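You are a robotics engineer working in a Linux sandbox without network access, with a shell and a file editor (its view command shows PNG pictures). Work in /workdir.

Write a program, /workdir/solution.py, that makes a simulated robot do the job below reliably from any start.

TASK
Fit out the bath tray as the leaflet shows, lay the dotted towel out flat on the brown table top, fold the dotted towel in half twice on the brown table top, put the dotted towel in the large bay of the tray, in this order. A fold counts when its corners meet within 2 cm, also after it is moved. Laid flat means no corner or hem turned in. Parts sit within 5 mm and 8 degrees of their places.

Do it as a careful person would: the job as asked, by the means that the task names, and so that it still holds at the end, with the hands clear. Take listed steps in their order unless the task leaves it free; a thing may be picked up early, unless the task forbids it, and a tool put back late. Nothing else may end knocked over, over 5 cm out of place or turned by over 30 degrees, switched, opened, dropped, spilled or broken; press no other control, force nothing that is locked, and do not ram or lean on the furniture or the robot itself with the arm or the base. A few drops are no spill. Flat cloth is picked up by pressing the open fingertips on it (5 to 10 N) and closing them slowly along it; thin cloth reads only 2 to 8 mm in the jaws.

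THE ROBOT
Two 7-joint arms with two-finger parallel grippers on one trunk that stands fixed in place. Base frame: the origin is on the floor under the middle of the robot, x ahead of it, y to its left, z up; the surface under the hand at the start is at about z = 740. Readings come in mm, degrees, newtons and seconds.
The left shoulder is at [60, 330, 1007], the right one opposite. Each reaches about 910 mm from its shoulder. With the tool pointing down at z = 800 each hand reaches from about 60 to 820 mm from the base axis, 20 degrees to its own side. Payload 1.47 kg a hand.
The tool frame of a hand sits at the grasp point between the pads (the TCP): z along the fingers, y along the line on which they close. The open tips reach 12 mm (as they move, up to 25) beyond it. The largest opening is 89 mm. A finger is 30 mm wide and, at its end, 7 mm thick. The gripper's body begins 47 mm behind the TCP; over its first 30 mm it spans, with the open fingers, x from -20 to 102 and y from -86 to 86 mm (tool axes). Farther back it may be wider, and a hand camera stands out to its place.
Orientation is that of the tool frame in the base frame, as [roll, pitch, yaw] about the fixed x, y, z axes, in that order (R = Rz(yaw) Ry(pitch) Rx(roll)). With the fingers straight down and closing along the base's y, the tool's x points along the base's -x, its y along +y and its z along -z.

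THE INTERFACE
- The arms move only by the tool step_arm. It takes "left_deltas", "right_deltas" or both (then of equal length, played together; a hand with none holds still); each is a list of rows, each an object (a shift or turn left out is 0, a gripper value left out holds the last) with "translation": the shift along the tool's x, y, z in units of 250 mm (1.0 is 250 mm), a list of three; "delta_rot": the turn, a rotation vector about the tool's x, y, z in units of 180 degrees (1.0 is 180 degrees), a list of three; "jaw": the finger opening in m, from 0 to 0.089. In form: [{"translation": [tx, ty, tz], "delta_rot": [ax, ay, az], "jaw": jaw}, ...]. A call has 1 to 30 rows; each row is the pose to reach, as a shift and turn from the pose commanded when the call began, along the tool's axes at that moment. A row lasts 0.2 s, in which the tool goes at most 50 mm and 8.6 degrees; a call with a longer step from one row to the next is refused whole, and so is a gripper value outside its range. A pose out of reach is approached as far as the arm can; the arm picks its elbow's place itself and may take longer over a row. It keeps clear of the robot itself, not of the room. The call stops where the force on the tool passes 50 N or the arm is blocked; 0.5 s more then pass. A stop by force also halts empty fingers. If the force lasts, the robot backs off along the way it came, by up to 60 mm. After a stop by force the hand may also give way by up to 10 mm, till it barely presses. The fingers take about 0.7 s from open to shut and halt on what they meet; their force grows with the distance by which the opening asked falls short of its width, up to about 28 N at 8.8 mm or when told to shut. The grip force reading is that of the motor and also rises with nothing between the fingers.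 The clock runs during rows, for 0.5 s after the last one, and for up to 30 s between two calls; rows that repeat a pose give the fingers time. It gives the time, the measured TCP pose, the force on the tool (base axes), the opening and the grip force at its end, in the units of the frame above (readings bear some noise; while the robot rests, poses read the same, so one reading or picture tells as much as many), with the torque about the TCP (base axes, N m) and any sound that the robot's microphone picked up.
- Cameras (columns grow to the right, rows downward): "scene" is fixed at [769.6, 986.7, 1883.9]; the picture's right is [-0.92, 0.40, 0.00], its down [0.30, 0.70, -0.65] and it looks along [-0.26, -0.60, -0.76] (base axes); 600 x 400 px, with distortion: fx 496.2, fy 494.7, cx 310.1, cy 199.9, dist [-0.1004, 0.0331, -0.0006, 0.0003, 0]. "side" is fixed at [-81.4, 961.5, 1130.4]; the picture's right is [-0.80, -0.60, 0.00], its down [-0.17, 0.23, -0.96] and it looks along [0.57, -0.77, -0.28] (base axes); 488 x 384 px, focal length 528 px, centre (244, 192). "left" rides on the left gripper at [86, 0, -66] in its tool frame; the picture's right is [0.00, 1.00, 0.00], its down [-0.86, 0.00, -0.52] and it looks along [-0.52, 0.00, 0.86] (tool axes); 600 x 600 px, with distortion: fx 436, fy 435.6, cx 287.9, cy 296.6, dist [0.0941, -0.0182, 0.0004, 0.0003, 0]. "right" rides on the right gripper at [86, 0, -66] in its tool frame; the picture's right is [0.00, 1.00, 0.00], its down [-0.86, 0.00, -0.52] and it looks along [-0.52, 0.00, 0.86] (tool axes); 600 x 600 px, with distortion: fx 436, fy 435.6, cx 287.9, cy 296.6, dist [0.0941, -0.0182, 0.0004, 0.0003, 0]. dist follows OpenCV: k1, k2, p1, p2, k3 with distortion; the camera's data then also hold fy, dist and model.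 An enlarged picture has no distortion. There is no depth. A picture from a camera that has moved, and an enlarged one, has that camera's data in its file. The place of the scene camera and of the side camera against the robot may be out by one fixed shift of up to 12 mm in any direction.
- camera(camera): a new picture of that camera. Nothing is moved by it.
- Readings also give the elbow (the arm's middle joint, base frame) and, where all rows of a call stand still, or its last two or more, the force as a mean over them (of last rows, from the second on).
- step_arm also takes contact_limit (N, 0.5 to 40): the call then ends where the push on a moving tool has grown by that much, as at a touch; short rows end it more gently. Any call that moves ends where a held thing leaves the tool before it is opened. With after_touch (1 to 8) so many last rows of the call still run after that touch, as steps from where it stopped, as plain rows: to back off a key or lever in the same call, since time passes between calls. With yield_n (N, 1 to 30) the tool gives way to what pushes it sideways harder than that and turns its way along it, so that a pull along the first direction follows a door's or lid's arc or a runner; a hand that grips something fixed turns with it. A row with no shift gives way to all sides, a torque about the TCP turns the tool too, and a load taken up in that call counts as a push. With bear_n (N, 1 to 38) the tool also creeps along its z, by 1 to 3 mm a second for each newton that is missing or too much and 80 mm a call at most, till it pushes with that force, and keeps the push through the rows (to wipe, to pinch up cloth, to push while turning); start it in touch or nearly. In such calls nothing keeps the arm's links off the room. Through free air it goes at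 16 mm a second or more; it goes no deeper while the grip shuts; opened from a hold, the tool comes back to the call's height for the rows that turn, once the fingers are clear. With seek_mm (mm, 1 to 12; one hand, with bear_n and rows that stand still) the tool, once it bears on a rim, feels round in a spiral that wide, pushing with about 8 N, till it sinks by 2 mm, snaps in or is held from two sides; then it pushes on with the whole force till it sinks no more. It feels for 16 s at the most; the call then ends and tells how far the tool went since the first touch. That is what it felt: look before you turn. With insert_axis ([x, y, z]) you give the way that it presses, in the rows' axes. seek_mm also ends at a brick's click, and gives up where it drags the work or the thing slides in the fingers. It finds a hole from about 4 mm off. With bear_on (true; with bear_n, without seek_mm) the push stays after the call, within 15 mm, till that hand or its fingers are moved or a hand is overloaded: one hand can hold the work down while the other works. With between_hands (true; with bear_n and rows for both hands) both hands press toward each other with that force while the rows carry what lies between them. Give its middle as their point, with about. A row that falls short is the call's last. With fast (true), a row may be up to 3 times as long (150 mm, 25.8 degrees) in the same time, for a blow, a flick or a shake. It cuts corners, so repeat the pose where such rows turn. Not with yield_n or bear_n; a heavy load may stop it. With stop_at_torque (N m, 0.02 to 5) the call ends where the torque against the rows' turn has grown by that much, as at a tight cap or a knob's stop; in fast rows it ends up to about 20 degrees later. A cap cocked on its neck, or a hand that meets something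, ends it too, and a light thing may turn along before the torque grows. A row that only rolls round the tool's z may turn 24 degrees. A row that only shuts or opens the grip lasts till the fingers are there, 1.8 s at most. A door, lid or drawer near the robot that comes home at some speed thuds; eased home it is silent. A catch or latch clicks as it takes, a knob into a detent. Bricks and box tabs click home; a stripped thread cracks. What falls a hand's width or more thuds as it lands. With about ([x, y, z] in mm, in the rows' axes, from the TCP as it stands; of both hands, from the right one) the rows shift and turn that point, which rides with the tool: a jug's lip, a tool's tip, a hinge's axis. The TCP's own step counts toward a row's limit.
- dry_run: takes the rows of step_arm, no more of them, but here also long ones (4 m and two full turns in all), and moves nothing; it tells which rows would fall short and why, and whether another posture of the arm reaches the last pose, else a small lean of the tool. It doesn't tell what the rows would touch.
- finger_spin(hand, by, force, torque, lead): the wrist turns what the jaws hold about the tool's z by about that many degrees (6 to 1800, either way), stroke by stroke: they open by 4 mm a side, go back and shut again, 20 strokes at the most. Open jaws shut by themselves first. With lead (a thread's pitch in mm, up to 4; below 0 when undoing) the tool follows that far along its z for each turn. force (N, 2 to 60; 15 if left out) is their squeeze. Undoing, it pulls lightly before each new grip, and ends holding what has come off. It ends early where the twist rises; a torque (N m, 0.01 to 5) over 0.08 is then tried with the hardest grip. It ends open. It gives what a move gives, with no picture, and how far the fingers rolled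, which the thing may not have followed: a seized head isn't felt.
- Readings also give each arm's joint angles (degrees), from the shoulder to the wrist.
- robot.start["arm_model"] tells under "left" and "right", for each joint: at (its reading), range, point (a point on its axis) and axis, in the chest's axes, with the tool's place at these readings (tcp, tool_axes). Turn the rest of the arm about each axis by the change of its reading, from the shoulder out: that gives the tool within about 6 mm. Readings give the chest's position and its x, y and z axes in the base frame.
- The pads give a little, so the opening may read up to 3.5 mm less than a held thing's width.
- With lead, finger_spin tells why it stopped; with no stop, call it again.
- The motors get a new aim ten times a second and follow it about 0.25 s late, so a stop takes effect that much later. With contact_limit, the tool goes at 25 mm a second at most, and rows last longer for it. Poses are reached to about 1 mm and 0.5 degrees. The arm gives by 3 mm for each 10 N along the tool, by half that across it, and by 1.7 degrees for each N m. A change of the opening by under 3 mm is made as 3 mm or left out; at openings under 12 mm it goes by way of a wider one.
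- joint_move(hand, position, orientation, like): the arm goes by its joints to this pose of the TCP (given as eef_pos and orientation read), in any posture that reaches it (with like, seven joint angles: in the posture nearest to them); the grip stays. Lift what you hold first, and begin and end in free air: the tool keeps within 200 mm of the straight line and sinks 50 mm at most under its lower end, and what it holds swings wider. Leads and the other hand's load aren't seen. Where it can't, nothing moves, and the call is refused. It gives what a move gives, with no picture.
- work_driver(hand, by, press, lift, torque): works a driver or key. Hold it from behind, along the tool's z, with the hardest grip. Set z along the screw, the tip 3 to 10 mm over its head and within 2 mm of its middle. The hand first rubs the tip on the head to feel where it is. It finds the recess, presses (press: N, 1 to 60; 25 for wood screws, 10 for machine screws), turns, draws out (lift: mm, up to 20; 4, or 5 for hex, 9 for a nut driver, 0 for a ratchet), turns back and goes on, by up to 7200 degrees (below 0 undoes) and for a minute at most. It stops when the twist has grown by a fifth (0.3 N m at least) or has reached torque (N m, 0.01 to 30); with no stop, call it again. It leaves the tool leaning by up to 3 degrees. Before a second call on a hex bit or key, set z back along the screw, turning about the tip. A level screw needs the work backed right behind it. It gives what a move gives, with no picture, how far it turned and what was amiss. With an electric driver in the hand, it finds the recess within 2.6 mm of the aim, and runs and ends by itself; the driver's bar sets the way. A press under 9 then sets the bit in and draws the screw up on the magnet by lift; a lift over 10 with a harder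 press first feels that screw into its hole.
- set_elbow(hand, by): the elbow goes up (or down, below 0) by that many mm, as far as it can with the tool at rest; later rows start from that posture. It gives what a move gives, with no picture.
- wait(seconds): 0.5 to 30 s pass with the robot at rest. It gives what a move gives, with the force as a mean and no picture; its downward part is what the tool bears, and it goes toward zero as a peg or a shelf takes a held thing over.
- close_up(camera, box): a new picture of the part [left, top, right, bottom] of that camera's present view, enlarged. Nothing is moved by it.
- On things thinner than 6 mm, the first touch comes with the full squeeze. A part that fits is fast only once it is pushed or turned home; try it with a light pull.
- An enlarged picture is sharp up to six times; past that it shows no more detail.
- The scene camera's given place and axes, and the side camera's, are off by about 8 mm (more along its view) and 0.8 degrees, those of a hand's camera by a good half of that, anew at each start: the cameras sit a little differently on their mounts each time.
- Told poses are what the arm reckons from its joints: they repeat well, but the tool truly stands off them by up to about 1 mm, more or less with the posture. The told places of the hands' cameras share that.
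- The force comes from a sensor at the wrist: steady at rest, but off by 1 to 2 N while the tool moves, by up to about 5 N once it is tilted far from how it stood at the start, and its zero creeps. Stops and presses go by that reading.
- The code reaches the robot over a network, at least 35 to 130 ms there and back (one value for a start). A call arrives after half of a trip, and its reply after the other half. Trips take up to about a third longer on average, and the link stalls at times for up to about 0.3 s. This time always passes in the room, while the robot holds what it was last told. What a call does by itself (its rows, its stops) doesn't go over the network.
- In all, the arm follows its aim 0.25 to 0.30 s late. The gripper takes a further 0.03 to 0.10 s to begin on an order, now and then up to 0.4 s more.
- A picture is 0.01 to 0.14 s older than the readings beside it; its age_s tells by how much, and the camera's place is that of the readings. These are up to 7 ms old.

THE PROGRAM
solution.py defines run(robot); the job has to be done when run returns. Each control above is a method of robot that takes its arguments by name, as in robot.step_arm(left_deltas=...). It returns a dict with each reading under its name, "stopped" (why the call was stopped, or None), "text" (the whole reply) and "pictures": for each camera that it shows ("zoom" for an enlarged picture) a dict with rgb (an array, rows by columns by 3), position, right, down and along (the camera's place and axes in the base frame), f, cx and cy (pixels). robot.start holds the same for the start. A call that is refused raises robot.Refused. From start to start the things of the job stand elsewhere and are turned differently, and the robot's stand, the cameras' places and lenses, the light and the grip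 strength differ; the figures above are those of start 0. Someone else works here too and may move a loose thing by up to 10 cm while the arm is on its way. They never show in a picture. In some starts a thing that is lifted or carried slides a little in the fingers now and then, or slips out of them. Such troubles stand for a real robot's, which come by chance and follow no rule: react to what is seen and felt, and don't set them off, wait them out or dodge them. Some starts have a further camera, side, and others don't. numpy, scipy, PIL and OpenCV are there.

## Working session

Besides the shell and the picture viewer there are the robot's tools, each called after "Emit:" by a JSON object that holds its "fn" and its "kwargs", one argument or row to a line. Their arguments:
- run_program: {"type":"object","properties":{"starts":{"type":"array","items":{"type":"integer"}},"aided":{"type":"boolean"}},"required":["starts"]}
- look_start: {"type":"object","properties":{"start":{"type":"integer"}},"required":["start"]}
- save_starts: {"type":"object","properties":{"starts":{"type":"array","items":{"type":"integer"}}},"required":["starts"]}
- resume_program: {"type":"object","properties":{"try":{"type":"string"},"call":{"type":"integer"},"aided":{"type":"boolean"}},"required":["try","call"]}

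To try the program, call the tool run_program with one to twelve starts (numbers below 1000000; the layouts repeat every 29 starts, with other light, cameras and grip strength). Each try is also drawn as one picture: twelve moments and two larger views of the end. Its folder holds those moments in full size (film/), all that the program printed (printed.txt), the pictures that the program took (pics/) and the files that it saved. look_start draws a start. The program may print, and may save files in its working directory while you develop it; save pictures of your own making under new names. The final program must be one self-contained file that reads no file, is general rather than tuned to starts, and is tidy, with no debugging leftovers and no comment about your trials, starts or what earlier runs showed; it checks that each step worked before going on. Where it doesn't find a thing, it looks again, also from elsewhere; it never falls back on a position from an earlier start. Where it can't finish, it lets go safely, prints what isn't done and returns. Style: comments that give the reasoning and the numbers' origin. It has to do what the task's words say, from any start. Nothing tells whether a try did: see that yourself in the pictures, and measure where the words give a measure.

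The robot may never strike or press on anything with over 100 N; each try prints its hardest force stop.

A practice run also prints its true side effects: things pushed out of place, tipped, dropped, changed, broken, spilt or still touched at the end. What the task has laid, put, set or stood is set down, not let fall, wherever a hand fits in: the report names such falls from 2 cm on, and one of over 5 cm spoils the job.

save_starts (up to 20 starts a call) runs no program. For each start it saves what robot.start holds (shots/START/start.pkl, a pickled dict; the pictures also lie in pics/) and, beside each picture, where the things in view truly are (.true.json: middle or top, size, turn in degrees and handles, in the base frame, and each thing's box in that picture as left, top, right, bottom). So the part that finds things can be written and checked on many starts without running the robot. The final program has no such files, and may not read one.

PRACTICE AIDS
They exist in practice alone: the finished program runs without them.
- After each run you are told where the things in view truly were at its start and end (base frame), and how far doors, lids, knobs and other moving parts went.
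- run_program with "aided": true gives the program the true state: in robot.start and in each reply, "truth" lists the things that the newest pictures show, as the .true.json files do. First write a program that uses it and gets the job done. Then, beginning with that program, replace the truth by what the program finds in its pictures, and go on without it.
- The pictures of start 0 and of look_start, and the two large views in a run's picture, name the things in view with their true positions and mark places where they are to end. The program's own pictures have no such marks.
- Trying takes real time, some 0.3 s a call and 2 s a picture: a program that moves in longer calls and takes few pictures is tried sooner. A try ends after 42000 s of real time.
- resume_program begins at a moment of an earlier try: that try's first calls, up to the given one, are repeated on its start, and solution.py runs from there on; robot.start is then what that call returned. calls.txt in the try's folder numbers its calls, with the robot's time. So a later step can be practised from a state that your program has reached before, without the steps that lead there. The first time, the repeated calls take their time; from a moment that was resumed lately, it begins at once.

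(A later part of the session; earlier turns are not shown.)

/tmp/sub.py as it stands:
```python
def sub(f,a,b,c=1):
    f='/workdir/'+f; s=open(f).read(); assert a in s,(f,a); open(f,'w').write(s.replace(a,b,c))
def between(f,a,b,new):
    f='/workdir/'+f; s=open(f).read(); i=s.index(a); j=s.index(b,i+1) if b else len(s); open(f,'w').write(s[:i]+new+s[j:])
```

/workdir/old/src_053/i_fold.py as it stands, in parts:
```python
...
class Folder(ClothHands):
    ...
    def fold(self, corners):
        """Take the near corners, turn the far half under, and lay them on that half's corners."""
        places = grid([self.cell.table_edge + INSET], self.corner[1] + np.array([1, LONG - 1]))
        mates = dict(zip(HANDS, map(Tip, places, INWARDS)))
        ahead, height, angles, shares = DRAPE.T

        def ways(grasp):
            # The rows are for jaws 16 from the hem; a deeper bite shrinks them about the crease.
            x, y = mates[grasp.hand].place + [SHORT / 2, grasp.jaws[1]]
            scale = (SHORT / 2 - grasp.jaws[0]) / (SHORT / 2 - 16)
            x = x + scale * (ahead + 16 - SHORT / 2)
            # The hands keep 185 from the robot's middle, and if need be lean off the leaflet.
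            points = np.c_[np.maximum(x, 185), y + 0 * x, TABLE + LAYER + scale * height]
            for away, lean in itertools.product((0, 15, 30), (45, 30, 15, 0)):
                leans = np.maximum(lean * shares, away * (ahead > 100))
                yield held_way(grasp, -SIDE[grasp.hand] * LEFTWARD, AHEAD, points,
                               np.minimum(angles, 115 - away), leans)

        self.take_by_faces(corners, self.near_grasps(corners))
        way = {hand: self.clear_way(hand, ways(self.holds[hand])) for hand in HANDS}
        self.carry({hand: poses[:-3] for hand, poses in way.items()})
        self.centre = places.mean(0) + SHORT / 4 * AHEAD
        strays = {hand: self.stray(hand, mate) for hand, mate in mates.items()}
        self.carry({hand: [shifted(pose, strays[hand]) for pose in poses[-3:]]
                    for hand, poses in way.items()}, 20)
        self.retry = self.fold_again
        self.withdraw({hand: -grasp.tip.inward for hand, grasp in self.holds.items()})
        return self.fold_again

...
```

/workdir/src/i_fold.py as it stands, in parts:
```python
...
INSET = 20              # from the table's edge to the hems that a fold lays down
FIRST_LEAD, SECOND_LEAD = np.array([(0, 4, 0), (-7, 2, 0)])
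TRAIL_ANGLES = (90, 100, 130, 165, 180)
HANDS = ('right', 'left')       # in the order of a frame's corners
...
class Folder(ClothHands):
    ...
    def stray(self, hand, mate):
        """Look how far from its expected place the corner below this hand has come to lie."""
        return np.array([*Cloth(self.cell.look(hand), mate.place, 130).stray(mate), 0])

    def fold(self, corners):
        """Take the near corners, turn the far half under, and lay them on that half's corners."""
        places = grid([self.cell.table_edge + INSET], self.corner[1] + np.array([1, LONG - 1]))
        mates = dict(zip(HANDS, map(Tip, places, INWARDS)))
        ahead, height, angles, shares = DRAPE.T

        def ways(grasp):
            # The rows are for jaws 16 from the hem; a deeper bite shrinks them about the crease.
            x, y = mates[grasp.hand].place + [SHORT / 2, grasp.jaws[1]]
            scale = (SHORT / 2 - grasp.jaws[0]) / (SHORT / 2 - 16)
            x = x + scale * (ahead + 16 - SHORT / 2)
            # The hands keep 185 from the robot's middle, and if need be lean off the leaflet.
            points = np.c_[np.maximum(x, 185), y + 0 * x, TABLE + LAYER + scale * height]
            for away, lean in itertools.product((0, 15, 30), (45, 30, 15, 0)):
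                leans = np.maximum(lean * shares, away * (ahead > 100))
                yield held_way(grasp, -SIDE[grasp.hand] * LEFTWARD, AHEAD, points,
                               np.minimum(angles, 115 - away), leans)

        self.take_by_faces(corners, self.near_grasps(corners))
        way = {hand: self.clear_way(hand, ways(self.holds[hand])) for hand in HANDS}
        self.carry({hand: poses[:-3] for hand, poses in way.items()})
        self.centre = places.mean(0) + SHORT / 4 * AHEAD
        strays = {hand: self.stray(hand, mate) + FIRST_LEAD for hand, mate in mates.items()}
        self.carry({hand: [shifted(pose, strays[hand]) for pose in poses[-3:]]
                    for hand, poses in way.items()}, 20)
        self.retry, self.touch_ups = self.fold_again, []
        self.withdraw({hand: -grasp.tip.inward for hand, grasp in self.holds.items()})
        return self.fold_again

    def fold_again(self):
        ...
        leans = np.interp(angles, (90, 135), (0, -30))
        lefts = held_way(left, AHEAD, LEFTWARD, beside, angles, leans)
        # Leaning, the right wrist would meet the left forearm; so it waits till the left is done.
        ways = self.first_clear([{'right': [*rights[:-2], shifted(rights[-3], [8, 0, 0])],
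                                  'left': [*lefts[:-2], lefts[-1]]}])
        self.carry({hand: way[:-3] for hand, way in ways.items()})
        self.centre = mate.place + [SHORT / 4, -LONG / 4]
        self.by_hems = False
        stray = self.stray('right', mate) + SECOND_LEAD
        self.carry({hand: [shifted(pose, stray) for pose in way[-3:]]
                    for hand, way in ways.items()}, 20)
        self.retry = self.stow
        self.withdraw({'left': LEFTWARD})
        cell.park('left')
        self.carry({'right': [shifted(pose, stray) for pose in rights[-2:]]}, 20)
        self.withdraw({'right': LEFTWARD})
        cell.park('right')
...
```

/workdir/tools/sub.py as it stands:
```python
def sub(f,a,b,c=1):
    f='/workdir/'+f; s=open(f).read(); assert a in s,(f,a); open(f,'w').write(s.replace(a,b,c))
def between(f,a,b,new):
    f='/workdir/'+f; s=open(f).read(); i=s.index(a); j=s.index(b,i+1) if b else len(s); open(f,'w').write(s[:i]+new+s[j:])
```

```bash
cd /workdir; cat tools/f1b.py | head -30; python3 tools/f1b.py '047_*' '048_*' '055_*' | cut -c1-220; cat exp/g1.py exp/r.py
```

```text
#!/usr/bin/env python3
"""f1b.py glob..: fold 1 per run: lower corner seen vs true, top corner at laid / let go, strip"""
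import sys,re,ast,glob,numpy as np
def C(l):
    m=re.search(r'(\[\[-?\d+,-?\d+,\d+\],.*?\]\])',l); return np.array(ast.literal_eval(m.group(1))) if m else None
f=lambda v:'('+','.join(f'{x:3.0f}' for x in v)+')'
for g in sys.argv[1:]:
  for d in sorted(glob.glob(f'/workdir/runs/{g}')):
    st=None
    for l in open(d+'/log.txt'):
        s=l.split('] ',1)[-1].strip()
        if s.startswith('TOP'): 
            c=C(s)
            if st=='let' and c is not None:
                print(d[-12:].replace('_start',':'),' | '.join(out[h]+' strip'+f(c[N[h]]-c[F[h]])+' low'+f((c[F[h]]-low[h])[:2]) for h in (0,1))); st=None
            if c is not None: flat=c
        elif re.match(r'> fold( |$)',s):
            st='fold'; o=np.argsort(flat[:,0]); N=sorted(o[:2],key=lambda k:flat[k,1]); F=sorted(o[2:],key=lambda k:flat[k,1]); out=['R','L']; h=0; low=[0,0]
            for k in (0,1): out[k]+=f' c{F[k]} z{flat[F[k],2]-741:2d}'
        elif st=='fold' and s.startswith('stray'):
            m=np.array(ast.literal_eval(re.search(r'mate (\S+)',s).group(1))); c=C(s); low[h]=c[F[h]]
            out[h]+=' st'+f(ast.literal_eval(s.split()[1]))+' true-seen'+f([*(c[F[h]][:2]-m),c[F[h]][2]-741]); h+=1
        elif st=='fold' and s.startswith('PEEK let'): st='let'
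        elif s.startswith('Trying'): st=None
047:270 R c1 z11 st( -5, -2) true-seen(  8, 10,  8) strip(  2,  2,  1) low( -2, -2) | L c2 z 2 st(  0, -6) true-seen(  2,-13,  5) strip(  2,  7,  6) low(  2,  0)
047:271 R c1 z19 st(  9,-15) true-seen(  2,  4,  0) strip( 21,  8,  6) low( -1, -2) | L c2 z 6 st( -4,-18) true-seen(  0,  7,  0) strip(  4,-19, 12) low( -1, -2)
047:272 R c2 z 0 st(-14, 18) true-seen(  1,  4,  1) strip( 24, 20,  2) low(  0,  0) | L c1 z 0 st( 10, 25) true-seen( -0, -1,  4) strip(  4,  1,  1) low( -2,  0)
047:277 R c3 z15 st( 16, -4) true-seen( -1,  3,  0) strip( 17,  5,  3) low(  0, -1) | L c0 z 0 st( 11,  1) true-seen( -3, -3,  2) strip(  9, -3,  1) low(  0,  0)
047:283 R c3 z 9 st(  9,  5) true-seen(  7, 10,  8) strip( -3, -5,  4) low( -2, -1) | L c0 z 7 st(  9,  6) true-seen(  5, -0,  0) strip(  1,  3,  7) low(  0,  0)
047:283 R c0 z 0 st(-11, 13) true-seen( -8,  5,  0) strip( 37, 18, 11) low(  0, -1) | L c3 z 3 st( 22, 17) true-seen(-14, -2,  6) strip( 25, -1,  1) low( -3,  0)
047:287 R c3 z 1 st( 21, -2) true-seen( -1,  2,  0) strip( -1,  5,  3) low( -1, -1) | L c0 z 0 st( 24,  3) true-seen(  3, -1,  0) strip( -1,  1,  1) low(  0,  0)
047:287 R c2 z 2 st(  7, 15) true-seen( -1,  6,  0) strip( -3, -2,  4) low(  2,  0) | L c1 z13 st( 24, 16) true-seen(  4, -0,  0) strip( -2, -1,  2) low( -4,  2)
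047:287 R c2 z 0 st( 12,  6) true-seen(  3,  4,  5) strip(  0, 12,  6) low( -1, -1) | L c1 z14 st( 11,  6) true-seen(  4, -2,  0) strip(  0,  0,  4) low(  0,  1)
047:288 R c1 z 5 st( 13,  7) true-seen(  6,  8, 10) strip( -3, -3,  2) low( -3, -1) | L c2 z 0 st( 22, 10) true-seen(  1, -4,  0) strip(  0,  0,  7) low( -3,  1)
047:288 R c1 z 2 st( 12,  4) true-seen(  8, 10,  9) strip(  0, -3,  2) low( -5, -4) | L c2 z11 st( 18,  5) true-seen( -1, -5,  0) strip( 12, -5, 12) low( -1,  1)
047:288 R c1 z 5 st( 15,  6) true-seen(  4,  9,  8) strip(  4, -5, -4) low( -2, -2) | L c2 z 4 st( 22,  9) true-seen(  3, -3,  0) strip( 10,-13, 19) low( -2,  0)
047:290 R c3 z 4 st(  8,  3) true-seen(  3,  9,  9) strip( -4, -3,  4) low( -1, -1) | L c0 z 1 st( 20, 10) true-seen(  0, -4,  0) strip( -4,  0,  1) low( -1,  1)
047:290 R c3 z10 st(  9,  4) true-seen( -0,  6,  6) strip(  0, -1,  2) low(  0,  0) | L c0 z 0 st( 10,  9) true-seen( -2, -3,  7) strip(  3, -2,  1) low(  0,  0)
048:296 R c3 z10 st(  7,  7) true-seen(  3,  8,  5) strip( -5, -1,  3) low( -1, -1) | L c0 z 9 st( 24, 14) true-seen(  0, -2,  0) strip( -1,  5,  7) low( -1,  0)
048:297 R c3 z15 st( 18,  5) true-seen(  6, 10,  9) strip( -4, -4,  9) low( -1,  0) | L c0 z 0 st( 30, 12) true-seen(  1, -4,  1) strip( -2,  2,  8) low(  0,  1)
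048:298 R c0 z 5 st(  7, 14) true-seen( -3,  5,  0) strip( -8, -2,  2) low(  5, -1) | L c3 z 0 st( 19, 16) true-seen(  1, -2,  0) strip(  0,  3,  2) low( -5,  0)
048:300 R c0 z 0 st( -9, 18) true-seen( -0,  2,  0) strip(  9,  5,  2) low(  0,  0) | L c3 z 5 st( 10,  4) true-seen(  7, 17,  1) strip(-10,-12,  5) low(  0,  1)
048:302 R c3 z10 st( 18,  6) true-seen(  2,  7,  5) strip( -8,  3,  3) low(  0, -1) | L c0 z 4 st( 27, 13) true-seen(  4,  0,  0) strip(  0,  1,  1) low(  0,  0)
048:304 R c1 z10 st( 21, -2) true-seen(  1,  3,  6) strip( -3, -2,  2) low( -1,  0) | L c2 z 1 st( 21,  4) true-seen( -1, -7,  0) strip(  3,  3,  5) low(  0,  0)
048:305 R c1 z 0 st( 21, 10) true-seen( -1,  3,  0) strip(  1, -5,  0) low(  0,  0) | L c2 z 4 st( 26, 12) true-seen(  3, -1,  0) strip(  9,-11, 14) low( -3,  1)
048:307 R c1 z 3 st( 20,  6) true-seen(  3,  5,  4) strip( -5,  2,  1) low( -1, -1) | L c2 z 0 st( 26,  8) true-seen(  0, -4,  0) strip( 10, -5, 13) low(  0,  0)
048:307 R c0 z 0 st( 10,  1) true-seen(  2, -1,  3) strip(  1, 15,  6) low(  0,  0) | L c3 z 6 st(  5,  1) true-seen(  3,  0,  0) strip(  6,  3,  8) low( -1,  0)
048:310 R c1 z 0 st( -6, 25) true-seen(-11,  6,  4) strip( 18,-11, -3) low(-10, 13) | L c2 z 3 st(  7, 13) true-seen(  1, -3,  0) strip(  9, -7,  2) low( -8,  4)
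048:310 R c0 z 1 st(  9, 27) true-seen( -1,  6,  0) strip(  1,  2, 13) low( -2,  1) | L c3 z10 st( 26,  1) true-seen(  6,  3,  0) strip( -6,  0,  6) low( -2,  0)
048:311 R c1 z13 st( 31,  5) true-seen(  3,  3,  0) strip(  7,  4, 23) low(  0,  0) | L c2 z 6 st( 28,  7) true-seen(  1, -4,  0) strip( 15,-10, 17) low( -2,  0)
048:316 R c3 z 0 st( 20, -1) true-seen( -3,  2,  0) strip(  1,  2,  5) low( -1,  0) | L c0 z 0 st( 21,  4) true-seen(  3, -1,  0) strip( -1,  3,  6) low(  0, -1)
048:316 R c3 z18 st( 23,  6) true-seen(  2,  5,  0) strip( -4,  2,  3) low( -2,  0) | L c0 z 2 st( 26, 12) true-seen(  2, -3,  0) strip( -1,  1,  6) low( -2,  3)
048:320 R c3 z 6 st( 15,  3) true-seen(  5,  9,  8) strip( -3, -5,  4) low( -2,  0) | L c0 z 3 st( 23,  7) true-seen(  3, -1,  0) strip( -5,  2,  1) low(  0,  0)
055:322 R c3 z22 st( 18,  9) true-seen(  1,  4,  0) strip(-18, 10,  0) low(  0, -1) | L c0 z 0 st( 28, 13) true-seen(  3, -2,  0) strip( -1,  7,  7) low(  0,  0)
055:323 R c1 z 6 st( 15,  4) true-seen(  7,  8,  9) strip( -7,  1,  6) low( -8,  1) | L c2 z 2 st( 26, 12) true-seen(  2, -3,  0) strip( 10, -6, 15) low( -2,  1)
055:324 R c3 z 6 st( 13,  7) true-seen(  6,  9,  8) strip(  0,  0,  2) low(-28,  1) | L c0 z 6 st( 28, 12) true-seen(  1, -3,  0) strip( -1,  6,  3) low(  0,  3)
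055:325 R c3 z 6 st( 16,  7) true-seen(  5,  3,  4) strip(-21, 12, -5) low(  0,  1) | L c0 z 0 st( 25, 13) true-seen( -1, -2,  0) strip(  6, 10,  6) low(  0,  1)
055:326 R c3 z 8 st( 22,  4) true-seen(  6,  9,  8) strip(-15,  7, -1) low(-11, -1) | L c0 z 2 st( 27, 10) true-seen(  4, -4,  3) strip( -3,  8,  2) low( -1,  1)
055:327 R c0 z 0 st( 15, 15) true-seen( -2,  3,  0) strip(-10,  8,  1) low(  2,  1) | L c3 z 2 st( 33, 20) true-seen(  0, -0,  0) strip(  0,  3,  2) low( -5,  2)
055:329 R c1 z11 st( 18,  6) true-seen(  2,  4,  0) strip(-15,  8,  9) low(  3, -2) | L c2 z 0 st( 22,  9) true-seen( -0, -3,  0) strip( 10, -6, 15) low( -1,  1)
055:330 R c1 z14 st( 27,  5) true-seen(  2,  6,  0) strip(-17,  3,  0) low(  4, -1) | L c2 z 0 st( 28, 10) true-seen(  1, -3,  0) strip(  0,  6,  7) low( -2,  1)
055:330 R c2 z 2 st( 13, 10) true-seen( -1,  7,  6) strip(  1,  8, -1) low(  1,  0) | L c1 z 0 st( 29,  2) true-seen(  6,  4, 17) strip( -5, -5,  3) low( -2,  3)
055:334 R c1 z 0 st( 19,-17) true-seen(  1,  1,  0) strip(  2,  5,  2) low( -1, -1) | L c2 z 0 st(  3,-13) true-seen( -2, -8,  0) strip( 16,  1, 11) low(  1,  0)
055:335 R c2 z20 st( 22,  0) true-seen( -0,  0,  0) strip( -4,  9,  6) low(  0,  0) | L c1 z 2 st( 22,  6) true-seen(  1, -1,  1) strip(  3,  4,  5) low( -1,  0)
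055:335 R c3 z 7 st( 14,  6) true-seen(  2,  4,  6) strip( -4,  1,  6) low( -1,  3) | L c0 z 0 st( 24, 12) true-seen(  1, -6,  1) strip(  0,  7,  2) low( -3,  3)


# ---- hooks for plan G
def _corners(): return np.array(true('dotted towel')['own_corners']).astype(int)
def _who(): return [f.name for f in _tb.extract_stack()]
def _peek(self, tag, hand=None):
    self.cell.look(hand or 'right'); print('PEEK', tag, _corners(), {h: fingertips(self.cell.pose(h)).round().astype(int) for h in self.holds})
    if PICS: pk(self.cell, f'{_D["n"]}{tag}')
_carry = Folder.carry
def carry(self, ways, step=30):
    long = len(list(ways.values())[0]) > 3 and {'fold', 'fold_again', 'stow'} & set(_who())
    if long: _peek(self, 'held')
    if long and PICS > 1 and 'stow' not in _who():
        for k in range(len(ways['right'])):
            _carry(self, {h: w[k:k + 1] for h, w in ways.items()}, step); _peek(self, 'way')
        return
    _carry(self, ways, step)
    if step == 20: _peek(self, 'laid')
Folder.carry = carry
_withdraw = Folder.withdraw
def withdraw(self, outwards):
    _withdraw(self, outwards); _peek(self, 'let')
Folder.withdraw = withdraw
_stray = Cloth.stray
def stray(self, corner):
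    s = _stray(self, corner); print('  stray', s, 'mate', corner.place + s, _corners()); return s
Cloth.stray = stray
_side = Cloth.onto_side
def onto_side(self, tip, nearest):
    s = _side(self, tip, nearest); print('  side', s.place, s.place - tip.place, _corners()); return s
Cloth.onto_side = onto_side
_overview = Folder.overview
def overview(self, height=520, *a):
    cloth = _overview(self, height, *a)
    if height < 500: print('  tops', [c for c in cloth.corners() if c.score > 0.7])
    return cloth
Folder.overview = overview
Folder.probe = lambda self, tag: _peek(self, tag)
PICS = 0


# ---- resume experiment helpers
def resumed(robot, run):
    cell = Cell(robot); load_state(cell, f'/workdir/runs/{run}_start{START}/state.pkl'); f = Folder(cell); f.folds = 0
    f.centre = np.array(true('dotted towel')['centre'][:2], float); return cell, f
def peek(cell, tag):
    for cam in ('scene', 'left', 'right'):
        cell.call('camera', camera=cam)
        if true('dotted towel'): break
    print('PEEK', tag, _tw())
def tcorners(): return np.array(true('dotted towel')['own_corners'], float)
def stroke(cell, hand, place, inward, gap, start=60, end=-15, step=12):
    ps = [Pinch(hand, Tip(place, inward), fc, 36) for fc in (1, -1)]
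    p = min(ps, key=lambda p: abs(p.pose[3] - cell.pose(hand)[3]) + 1000 * (1 - p.inward @ p.tip.inward)); h = p.pose[3]
    P = lambda d, z: tip_pose(hand, at_height(p.tip.bite(d), TABLE + z), h)
    cell.travel(hand, P(13, 120), 0); cell.look(hand)
    cell.move({hand: [P(start, 20), P(start, gap)]}); cell.move({hand: [P(end, gap)]}, step=step); cell.move({hand: [P(end, 30), P(13, 120)]}); cell.look(hand)
def _hung(self):
    for h in self.holds: self.cell.look(h)
    self.cell.call('camera', camera='side' if 'side' in _pickle.load(open(f'/workdir/shots/{START}/start.pkl', 'rb'))['pictures'] else 'scene'); print('PEEK hung', _tw())
def closeups(f, places, z=5):
    for p in places: f.cell.look_at('left', at_height(p, TABLE + z), 200, 180, 15)
def calibrate_left(cell):
    keep = dict(cell.things); cell.look('left'); cell.look_from('left', *LOOKOUTS['left'][0]); shapes = [k for k in (DISH, SOAP, GREEN, ORANGE) if true(k)]
    for k in shapes: cell.things[k] = Thing(k, true(k)['centre'], turn(UP * (true(k)['yaw'] + 90)))
    cell.calibrate('left', cell.circle_over('left', cell.things[DISH].centre, 290), shapes); cell.things = keep; print('PEEK mount', str(cell.cameras['left'].mount.round(3).tolist())); save_state(cell)
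def pk(cell, tag):
    for cam in ('side', 'scene'):
        try: pic = cell.call('camera', camera=cam)['pictures'][cam]
        except Trouble: continue
        t = true('dotted towel')
        if t:
            d = np.array(t['centre']) - pic['position']; u, v = (pic['f'] * (d @ pic[k]) / (d @ pic['along']) + pic[c] for k, c in (('right', 'cx'), ('down', 'cy'))); r = pic['f'] * ZOOM / norm(d); H, W = pic['rgb'].shape[:2]
            try: z = cell.call('close_up', camera=cam, box=[int(max(u - r, 0)), int(max(v - r, 0)), int(min(u + r, W)), int(min(v + r, H))])['pictures']['zoom']['rgb']
            except Trouble: continue
            cv2.imwrite(f'z_{tag}_{cam}.png', z[..., ::-1]); return
ZOOM = 220
def old_trail(hand, end, way, drop, heading, base=TABLE, thick=8, extra=60):
    marks = [(drop + extra + 25, drop + 30), (drop * .8 + extra * .6, .8 * drop), (0.42 * drop + extra * .3, 0.38 * drop), (25, thick + 14), (0, thick)]
    return [tip_pose(hand, at_height(end - back * way, base + h), heading) for back, h in marks]
def touch(cell, hand, pose):
    cell.glide({hand: shifted(pose, -4 * UP)}, step=3.5, contact_limit=3)
    p = lifted_to(pose, cell.place(hand)[2] + 0.3 * max(cell.force(hand)[2], 0)); print('PEEK touch', p[2] - tip_length(cell.opening(hand)) - TABLE); return p
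def near_heading(cell, hand, point, angle, period=180):
    hs = [in_range(hand, [*at_height(point, TABLE), angle + k, 0, 0]) for k in range(0, 360, period)]
    ok = [p for p in hs if abs(wrist_roll(hand, p)) < 155 and clearance(shifted(p, 25 * UP), 40, cell.obstacles()) > 5] or hs
    return min((p[3] for p in ok), key=lambda h: abs(h - cell.pose(hand)[3]))
def tug(cell, pts, by):
    line = unit(pts['left'] - pts['right']); P = {}
    for h in SIDE:
        P[h] = tip_pose(h, at_height(pts[h], TABLE), near_heading(cell, h, pts[h], angle_of(line), 90)); cell.travel(h, shifted(P[h], 60 * UP), 0)
    cell.move({h: shifted(P[h], 12 * UP) for h in SIDE})
    P = {h: shifted(touch(cell, h, P[h]), -2 * UP) for h in SIDE}
    cell.move({h: [shifted(P[h], [*line * SIDE[h] * d / 2, z]) for d, z in ((0, 0), (0, 0), (by, 0), (by, 0), (by, 0), (by - 6, 0), (by - 6, 0), (by - 6, 8), (by - 6, 16))] for h in SIDE}, step=9)
    cell.move({h: shifted(cell.pose(h), 70 * UP) for h in SIDE})
def iron(cell, hand, tip, start=52, press=1.8):
    h = near_heading(cell, hand, tip.place, angle_of(tip.inward) + 90); P = tip_pose(hand, at_height(tip.bite(start), TABLE), h)
    cell.travel(hand, shifted(P, 60 * UP), 0); cell.move({hand: shifted(P, 12 * UP)}); P = shifted(touch(cell, hand, P), -press * UP)
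    ops = np.r_[0, np.arange(12, 61, 12), 60]
    cell.play({hand: [shifted(P, [*-tip.inward * o / 2, tip_length(o) - tip_length(0)]) for o in ops]}, ops)
    cell.move({hand: shifted(cell.pose(hand), 110 * UP)}); cell.look(hand)
def pats(cell, spots, height):
    ways = {h: [tip_pose(h, at_height(p, height + z), cell.pose(h)[3]) for p in ps for z in (35, 8, 0, 0, 35)] for h, ps in spots.items()}
    cell.move(ways, opening=0)
def pin_stroke(cell, hand, tip, pin, press=0.4):
    o = OTHER[hand]; P = {}
    for h, pt in ((o, pin), (hand, tip.bite(55))):
        P[h] = tip_pose(h, at_height(pt, TABLE), near_heading(cell, h, pt, angle_of(tip.inward) + 90)); cell.travel(h, shifted(P[h], 60 * UP), 0)
    cell.move({h: shifted(P[h], 12 * UP) for h in SIDE})
    P = {h: touch(cell, h, P[h]) for h in SIDE}; cell.look(hand)
    for out in (25, 40, 70):
        cell.move({o: [shifted(P[o], -3.5 * UP)], hand: [shifted(P[hand], [*-tip.inward * out, -press])]}, step=7); cell.look(hand)
    cell.move({h: shifted(cell.pose(h), 70 * UP) for h in SIDE}); cell.look(hand); peek(cell, 'stroked')
```

```bash
cd /workdir; python3 - <<'EOF'
exec(open('/workdir/tools/sub.py').read())
sub('src/i_fold.py','FIRST_LEAD, SECOND_LEAD = np.array([(0, 4, 0), (-7, 2, 0)])\n','LEAD = np.array([-4, 0, 0])     # stowing shifts the upper layers by 10; half is allowed for\n')
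sub('src/i_fold.py','self.stray(hand, mate) + FIRST_LEAD for','self.stray(hand, mate) for')
sub('src/i_fold.py','+ SECOND_LEAD','+ LEAD')
EOF
cat src/a_rig.py; grep -n "Trying" runs/055_*/log.txt | cut -c1-200
```

```text
"""Fit out the bath tray, lay the dotted towel flat, fold it twice and stow it in the tray.

Everything is found with the two hand cameras: the fixed cameras stand anywhere in the room
and are often hidden by the arms. Lengths are in mm, angles in degrees, forces in N, and
places are in the base frame unless a comment says otherwise.
"""
import contextlib
import itertools

import cv2
import numpy as np
from scipy.optimize import least_squares
from scipy.spatial import cKDTree
from scipy.spatial.transform import Rotation

TABLE = 740.0                       # height of the table top, from the robot's description
SIDE = {'left': 1, 'right': -1}     # sign of y on each arm's own side
OTHER = {'left': 'right', 'right': 'left'}
UP = np.array([0.0, 0.0, 1.0])
OPEN = 89.0                         # the largest finger opening


class Trouble(Exception):
    """A step did not work; the caller looks again and tries anew."""


# A picture that shows nothing of use can also upset the arithmetic of a fit.
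TROUBLES = (Trouble, ValueError, cv2.error)


# ---------------------------------------------------------------------------------------------
# Geometry
# ---------------------------------------------------------------------------------------------

def norm(vector):
    return np.linalg.norm(vector, axis=-1)


def unit(vector):
    vector = np.asarray(vector, float)
    return vector / (norm(vector)[..., None] + 1e-12)


def angle_of(vector):
    return np.degrees(np.arctan2(vector[1], vector[0]))


def toward(angle):
    """The level unit vector(s) at this angle from the base's x."""
    return np.stack([np.cos(np.radians(angle)), np.sin(np.radians(angle))], -1)


def wrap(angle, period=360):
    return (angle + period / 2) % period - period / 2


def turn(vector):
    """Rotation matrix for a rotation vector in degrees."""
    return cv2.Rodrigues(np.radians(np.asarray(vector, float)))[0]


def at_height(xy, z):
    """Level point(s), or the x and y of 3-D ones, put at height z."""
    xy = np.asarray(xy, float)[..., :2]
    return np.concatenate([xy, np.broadcast_to(z, xy.shape[:-1])[..., None]], -1)


def grid(*axes):
    return np.stack(np.meshgrid(*axes, indexing='ij'), -1).reshape(-1, len(axes)).astype(float)


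# ---------------------------------------------------------------------------------------------
# The arms
#
# A pose is [x, y, z, heading, lean x, lean y]. The heading is the direction of the tool's -x
# (the way the hand camera looks) with the fingers down; the lean then tips the fingers toward
# the base's x and y. Headings are not wrapped: they follow the last joint through its range.
# ---------------------------------------------------------------------------------------------

def tool_axes(pose):
    return turn([pose[5], -pose[4], 0]) @ turn(UP * pose[3]) @ np.diag([-1.0, 1.0, -1.0])


def pose_from(place, axes, near):
    """The pose with these tool axes whose heading is within half a turn of `near`."""
    lean = unit(axes[:2, 2]) * np.degrees(np.arccos(np.clip(-axes[2, 2], -1, 1)))
    heading = angle_of(-turn([-lean[1], lean[0], 0]) @ axes[:, 0])
    return np.array([*place, near + wrap(heading - near), *lean])


def shifted(pose, shift):
    return np.array([*(np.asarray(pose[:3]) + shift), *pose[3:]])


def lifted_to(pose, z):
    return np.array([pose[0], pose[1], z, *pose[3:]])


def tip_length(opening):
    """How far the tips reach past the TCP: they swing on 55 mm links, from 12 (open) to 25."""
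    return np.sqrt(55 ** 2 - (opening / 2 - 9) ** 2) - 30


def shoulder(hand):
    return np.array([60.0, SIDE[hand] * 330.0, 1007.0])


def wrist_roll(hand, pose):
    """About the last joint's angle; it is 0 with the camera on the side away from the shoulder."""
    return SIDE[hand] * (pose[3] - angle_of(pose[:3] - shoulder(hand))) - 180


def in_range(hand, pose):
    """The same pose, with the heading that lies within the last joint's one turn."""
    pose = np.array(pose, float)
    roll = wrist_roll(hand, pose)
    pose[3] += SIDE[hand] * (wrap(roll) - roll)
    return pose


def off_the_stops(hand, pose):
    """About the same pose, turned back as far as needed to keep the last joint off its stops."""
    roll = wrist_roll(hand, pose)
    return pose + np.eye(6)[3] * SIDE[hand] * (np.clip(roll, -158, 158) - roll)


def spare_reach(hand, pose):
    """How much farther the arm could stretch.

    From arm_model: the wrist's centre lies 247 behind the TCP and 76 to the shoulder's side of
    the tool's axis, and upper arm and forearm are 649 long together.
    """
    along = tool_axes(pose)[:, 2]
    back = shoulder(hand) - (pose[:3] - 247 * along)
    return 649 - norm(back - 76 * unit(back - along * (back @ along)))


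def reachable(hand, pose):
    """Neither stretched out nor folded up, and 10 degrees short of the last joint's stops."""
    return 5 < spare_reach(hand, pose) < 505 and abs(wrist_roll(hand, pose)) < 165


class Arms:
    """Moves the hands through poses and keeps the latest readings."""

    def __init__(self, robot):
        self.robot = robot
        self.readings = robot.start

    def call(self, control, **arguments):
        try:
            reply = getattr(self.robot, control)(**arguments)
        except self.robot.Refused as refusal:
            raise Trouble(f'{control} was refused: {refusal}') from refusal
        if 'left_eef_pos' in reply:
            self.readings = reply
        return reply

    def place(self, hand):
        return np.array(self.readings[hand + '_eef_pos'])

    def axes(self, hand):
        angles = self.readings[hand + '_orientation']
        return Rotation.from_euler('xyz', angles, degrees=True).as_matrix()

    def opening(self, hand):
        return self.readings[hand + '_gripper_width']

    def force(self, hand):
        return np.array(self.readings[hand + '_contact_force'])

    def pose(self, hand):
        roll = self.readings[hand + '_joint angles'][6]
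        near = angle_of(self.place(hand) - shoulder(hand)) + SIDE[hand] * (180 + roll)
        return pose_from(self.place(hand), self.axes(hand), near)

    def row(self, hand, pose, opening):
        axes = self.axes(hand)
        spin = Rotation.from_matrix(axes.T @ tool_axes(pose)).as_rotvec() / np.pi
        row = {'translation': ((pose[:3] - self.place(hand)) @ axes / 250).tolist(),
               'delta_rot': spin.tolist()}
        if opening is not None:
            row['jaw'] = float(opening) / 1000
        return row

    def play(self, paths, openings, **options):
        """Run one pose a row, 30 rows a call; gives the reason if the robot stopped early."""
        for first in range(0, len(openings), 30):
            part = slice(first, first + 30)
            rows = {hand + '_deltas': [self.row(hand, *aim)
                                       for aim in zip(path[part], openings[part])]
                    for hand, path in paths.items()}
            stopped = self.call('step_arm', **rows, **options)['stopped']
            if stopped:
                return stopped
        return None

    def glide(self, ways, step=45.0, opening=None, **options):
        """Move each hand in straight lines through its poses, the hands keeping in step.

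        A row may go 50 mm and 8.6 degrees; the rest is room for the gap between the measured
        and the commanded pose.
        """
        ways = {hand: np.vstack([self.pose(hand), way]) for hand, way in ways.items()}
        legs = np.diff(list(ways.values()), axis=1)
        counts = np.maximum(norm(legs[..., :3]) / step,
                            (abs(legs[..., 3]) + norm(legs[..., 4:])) / 7.7).max(0)
        marks = np.concatenate([[0], np.cumsum(np.floor(counts) + 1)])
        ticks = np.arange(1, marks[-1] + 1)
        paths = {hand: np.stack([np.interp(ticks, marks, column) for column in way.T], 1)
                 for hand, way in ways.items()}
        return self.play(paths, [opening] * len(ticks), **options)

    def move(self, ways, **options):
        """Glide, and insist on arriving."""
        stopped = self.glide(ways, **options)
        if stopped:
            raise Trouble(f'the move was stopped: {stopped}')
        for hand, way in ways.items():
            if norm(np.atleast_2d(way)[-1, :3] - self.place(hand)) > 12:
                raise Trouble(f'the {hand} hand fell short')

    def by_joints(self, hand, pose):
        """Go to a pose, or stay at it, with the elbow upright over the shoulder."""
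        angles = Rotation.from_matrix(tool_axes(pose)).as_euler('xyz', degrees=True)
        bearing = -SIDE[hand] * angle_of(pose[:3] - shoulder(hand))
        self.call('joint_move', hand=hand, position=pose[:3].tolist(), orientation=angles.tolist(),
                  like=[float(bearing), -20, 0, 110, 0, 70, float(wrist_roll(hand, pose))])

    def mind_elbow(self, hand):
        """As the hand turns, its elbow drifts sideways and down, toward whatever stands there."""
        aside = toward(angle_of(self.place(hand) - shoulder(hand)) + 90)
        if abs((self.readings[hand + '_elbow'] - shoulder(hand))[:2] @ aside) > 120:
            with contextlib.suppress(Trouble):
                self.call('set_elbow', hand=hand, by=300)

    def grip(self, opening, *hands):
        self.call('step_arm', **{hand + '_deltas': [{'jaw': opening / 1000}] for hand in hands})
runs/055_start322/log.txt:102:[35 114s 350r] Trying again: the bottle stand does not show between the fingers.
runs/055_start322/log.txt:117:[44 129s 366r] Trying again: the bottle stand has moved.
runs/055_start323/log.txt:305:[141 315s 548r] Trying again: the soap dish has moved between the fingers.
runs/055_start325/log.txt:430:[214 464s 763r] Trying again: the move was stopped: stopped in row 5 (left hand): the held thing left the tool; the commanded pose is now the measured one.
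runs/055_start326/log.txt:320:[157 362s 591r] Trying again: the soap dish does not show between the fingers.
runs/055_start326/log.txt:334:[165 378s 603r] Trying again: the soap dish has moved.
runs/055_start327/log.txt:589:[309 726s 1309r] Trying again: the move was stopped: stopped in row 14 (left hand): the force on the tool passed its limit at 50 N (the readings are from after the stop);
runs/055_start328/log.txt:28:[25 38s 59r] Trying again: the leaflet was not found.
runs/055_start328/log.txt:56:[50 77s 128r] Trying again: the leaflet was not found.
runs/055_start328/log.txt:84:[75 114s 178r] Trying again: the leaflet was not found.
runs/055_start329/log.txt:346:[170 386s 610r] Trying again: the fingers met something on their way to the soap.
runs/055_start329/log.txt:605:[318 726s 1280r] Trying again: the right hand fell short.
runs/055_start330/log.txt:389:[189 413s 633r] Trying again: the move was stopped: stopped in row 8 (left hand): the held thing left the tool; the commanded pose is now the measured one.
runs/055_start330/log.txt:564:[281 602s 976r] Trying again: the right hand fell short.
runs/055_start330/log.txt:1193:[662 1499s 3118r] Trying again: the move was stopped: stopped in row 14 (right hand): the force on the tool passed its limit at 50 N (the readings are from after the sto
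runs/055_start333/log.txt:1045:[582 1297s 3289r] Trying again: the move was stopped: stopped in row 10 (left hand): the arm was blocked (arm near the other arm); the commanded pose is now the measured
runs/055_start335/log.txt:830:[475 1080s 2232r] Trying again: the right hand fell short.
runs/055_start335/log.txt:880:[508 1159s 2405r] Trying again: the right hand fell short.
runs/055_start335/log.txt:898:[520 1180s 2424r] Trying again: the hands cannot take the towel where it lies.
runs/055_start335/log.txt:911:[527 1194s 2434r] Trying again: the hands cannot take the towel where it lies.
runs/055_start335/log.txt:924:[534 1207s 2447r] Trying again: the hands cannot take the towel where it lies.
```

```bash
cd /workdir; sed -n 590,612p runs/055_start329/log.txt | cut -c1-260; echo; sed -n 575,595p runs/055_start327/log.txt | cut -c1-300; echo;  sed -n 1183,1196p runs/055_start330/log.txt | cut -c1-300
```

```text
[310 710s 1218r]   look left view66
[310 710s 1218r]   side [354.9,49.9] [0.0,-24.8] [[221,83,761],[237,73,753],[290,475,741],[293,476,749]]
[310 710s 1218r] > close_on left:[<pt 355,50 a90 s1.00 f1.0>,1] 54
[311 712s 1223r]   . step_ l3 [355.7,67.0,784.6,179.7,0.2,-0.0] F[0.2,-0.2,-0.4] w53.8 g0 q[-9,10,49,144,-15,30,52]
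[312 714s 1230r]   . step_ l7 [355.1,67.8,767.0,179.7,0.2,-0.0] F[0.1,0.0,-0.6] w53.8 g0 q[-6,14,45,144,-21,28,57]
[312 714s 1230r]   . stopped: stopped in row 7 (left hand): the force on the tool changed by as much as was asked; the c
[313 715s 1233r]   . step_ l1 [355.1,64.6,771.3,180.3,-0.3,3.6] F[0.2,0.1,-0.8] w53.8 g0 q[-3,14,44,141,-23,33,60]
[314 716s 1238r]   . step_ l3 [355.5,65.9,764.1,180.1,-0.0,3.5] F[-0.3,0.6,1.0] w53.8 g0 q[-2,15,42,141,-25,32,62]
[314 716s 1238r]   . stopped: stopped in row 3 (left hand): the force on the tool changed by as much as was asked; the c
[315 721s 1255r]   . step_ l14 [354.3,87.9,766.8,180.0,0.1,10.1] F[-1.9,-1.0,4.8] w4.7 g26 q[1,14,41,140,-28,39,64]
[316 722s 1260r]   . step_ l2 [354.7,107.1,786.5,179.8,-0.1,0.1] F[-0.4,-0.2,-0.6] w3.1 g25 q[-11,3,47,150,-5,29,40]
[316 722s 1260r] PINCHED {left:3.1}
[317 722s 1261r]   look right view67
[317 722s 1261r] PEEK held [[222,83,761],[238,73,754],[297,463,741],[301,463,749]] {right:[220,99,740],left:[355,107,762]}
[318 726s 1280r]   . step_ l21 [415.3,4.7,886.8,180.1,0.2,-5.3] F[0.1,0.0,-0.4] w3.1 g26 q[-34,27,80,124,-30,51,63] r21 [286.6,-21.3,908.2,-0.1,-0.3,5.8] F[0.4,0.7,-0.5] w2.3 g20 q[-54,44,112,141,-44,61,-93]
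[318 726s 1280r] Trying again: the right hand fell short.
[318 726s 1280r] > recover
[318 726s 1280r] > draw_out right
[319 727s 1285r]   . step_ l1 [415.4,5.0,886.7,180.1,0.2,-5.3] F[0.2,0.2,-0.6] w88.9 g0 q[-34,27,80,124,-30,51,63]
[320 728s 1288r]   . set_e l0 [415.4,5.0,886.7,180.1,0.1,-5.3] F[0.4,-0.4,-0.3] w88.9 g0 q[-19,11,62,125,-9,46,48]
[321 732s 1299r]   . step_ l13 [304.8,538.3,1020.8,263.3,-0.1,0.1] F[0.2,0.0,-0.7] w88.9 g0 q[-54,-32,12,136,6,75,37]
[322 734s 1303r]   . set_e r0 [287.4,-21.5,908.6,-0.2,-0.2,5.9] F[0.2,0.6,-0.8] w2.3 g20 q[-87,20,140,144,-13,48,-118]
[323 736s 1310r]   . step_ r7 [286.3,-19.0,1194.1,0.4,0.1,0.0] F[0.6,0.5,-1.0] w2.3 g20 q[-84,16,148,93,-9,101,-118]

[300 710s 1280r]   . step_ l9 [451.9,275.9,825.3,224.9,-0.1,0.1] F[0.0,-0.2,0.5] w0.0 g18 q[-2,0,10,143,0,37,53]
[301 711s 1282r]   . step_ l1 [453.9,276.0,782.7,224.9,0.0,-0.0] F[0.2,-1.4,0.0] w0.0 g19 q[-2,7,10,144,-2,29,54]
[302 713s 1287r]   . step_ l6 [452.1,276.1,765.7,225.0,0.1,-0.1] F[0.1,-0.1,0.9] w0.0 g19 q[-2,10,9,145,-3,26,55]
[302 713s 1287r]   . stopped: stopped in row 6 (left hand): the force on the tool changed by as much as was asked; the c
[303 717s 1299r]   . step_ l15 [409.3,297.1,779.6,225.0,0.1,-0.1] F[0.1,-0.4,0.1] w0.0 g19 q[-4,0,9,154,0,26,50] r15 [409.0,-57.9,780.7,-90.1,-0.1,-0.2] F[-0.7,-0.1,0.3] w0.0 g22 q[25,14,13,134,-6,32,-47]
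[304 719s 1301r]   . step_ l2 [409.4,297.8,855.1,224.9,-0.1,0.3] F[0.0,-0.7,0.2] w0.0 g19 q[-3,-12,9,150,2,42,48] r2 [409.2,-57.6,855.8,-90.0,0.3,-0.0] F[-1.1,0.0,0.3] w0.0 g23 q[23,4,15,132,-2,44,-51]
[305 721s 1302r]   . step_ r6 [385.1,-58.0,850.3,-90.0,44.9,0.5] F[-0.9,-0.1,0.4] w88.7 g0 q[22,-5,26,151,-90,30,40]
[306 721s 1303r]   look right view58
[306 721s 1303r]   side [371.0,-74.6] [0.0,3.5] [[689,-79,741],[373,-70,731],[375,335,732],[696,336,743]]
[307 723s 1304r]   . step_ l6 [381.4,314.5,849.9,225.2,32.0,-31.7] F[-0.3,-0.8,0.4] w88.7 g0 q[28,-34,-42,173,63,17,-27]
[308 723s 1305r]   look left view59
[308 723s 1305r]   side [371.0,339.4] [0.0,4.8] [[689,-79,741],[373,-70,731],[375,335,732],[696,336,743]]
[309 726s 1309r]   . step_ l15 [396.1,304.2,750.9,225.1,31.9,-31.9] F[-0.1,-1.1,1.3] w88.7 g1 q[62,18,-70,162,113,54,-66] r15 [410.3,-53.4,752.7,-89.9,45.2,0.1] F[-0.7,0.3,1.5] w88.7 g0 q[23,19,25,143,-113,41,60]
[309 726s 1309r]   . stopped: stopped in row 14 (left hand): the force on the tool passed its limit at 50 N (the reading
[309 726s 1309r] Trying again: the move was stopped: stopped in row 14 (left hand): the force on the tool passed its limit at 50 N (the readings are from after the stop); the commanded pose is now the measured one.
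[309 726s 1309r] > recover
[310 727s 1310r]   . step_ l1 [396.2,304.4,750.8,225.1,31.9,-31.9] F[0.2,-0.3,0.3] w88.7 g0 q[62,18,-70,162,113,54,-66]
[311 729s 1313r]   . step_ l5 [370.8,329.3,889.5,225.2,32.0,-31.7] F[-0.2,-0.5,0.4] w88.7 g0 q[7,-42,-29,174,45,30,-11]
[312 730s 1314r]   . step_ r1 [409.2,-54.1,751.0,-89.9,45.0,0.0] F[-0.8,-0.1,0.4] w88.7 g0 q[23,20,25,143,-113,41,60]
[313 732s 1316r]   . step_ r5 [372.5,-54.1,890.5,-89.8,45.0,0.2] F[-0.9,0.0,0.6] w88.7 g0 q[24,-14,26,154,-74,28,26]
[314 734s 1317r]   . step_ l11 [379.8,590.2,1019.9,264.4,-0.0,-0.3] F[0.0,-0.2,0.3] w88.7 g0 q[-26,-13,-12,121,-2,71,47]

[656 1482s 3091r]   . step_ r1 [465.1,-39.5,788.2,-269.5,0.1,-0.2] F[-0.7,0.4,0.2] w0.0 g18 q[42,21,-6,122,4,37,123]
[657 1484s 3096r]   . step_ r6 [465.6,-38.7,767.9,-269.4,-0.1,0.2] F[-1.1,0.0,1.5] w0.0 g19 q[42,24,-6,122,5,34,122]
[657 1484s 3096r]   . stopped: stopped in row 6 (right hand): the force on the tool changed by as much as was asked; the 
[658 1488s 3110r]   . step_ r12 [409.2,-39.5,781.9,-269.4,-0.0,0.2] F[-0.6,0.3,-0.1] w0.0 g19 q[46,15,-6,132,3,32,127]
[659 1489s 3111r]   . step_ r2 [408.7,-39.6,856.2,-269.4,-0.1,-0.0] F[-0.7,0.2,-0.5] w0.0 g19 q[46,6,-6,130,1,45,128]
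[660 1495s 3114r]   . step_ r30 [382.8,-39.4,850.0,-89.3,45.0,0.3] F[0.1,0.2,-0.5] w88.7 g0 q[47,-2,4,149,-88,33,39]
[661 1495s 3115r]   look right view128
[661 1495s 3115r]   side [368.1,36.7] [0.0,-2.7] [[572,35,747],[573,33,746],[565,47,748],[569,40,746]]
[662 1499s 3118r]   . step_ r15 [414.2,-41.7,749.8,-89.5,44.9,0.4] F[-0.2,0.0,-0.5] w88.7 g0 q[48,20,0,140,-111,34,62]
[662 1499s 3118r]   . stopped: stopped in row 14 (right hand): the force on the tool passed its limit at 50 N (the readin
[662 1499s 3118r] Trying again: the move was stopped: stopped in row 14 (right hand): the force on the tool passed its limit at 50 N (the readings are from after the stop); the commanded pose is now the measured one.
[662 1499s 3118r] > recover
[663 1500s 3118r]   . step_ r1 [414.2,-41.7,749.7,-89.5,44.9,0.3] F[0.0,0.1,-0.3] w88.7 g0 q[48,20,0,140,-111,34,62]
[664 1501s 3120r]   . step_ r5 [377.7,-43.2,889.9,-89.5,44.8,0.3] F[0.1,-0.1,-1.0] w88.7 g0 q[50,-10,2,151,-78,34,28]
```

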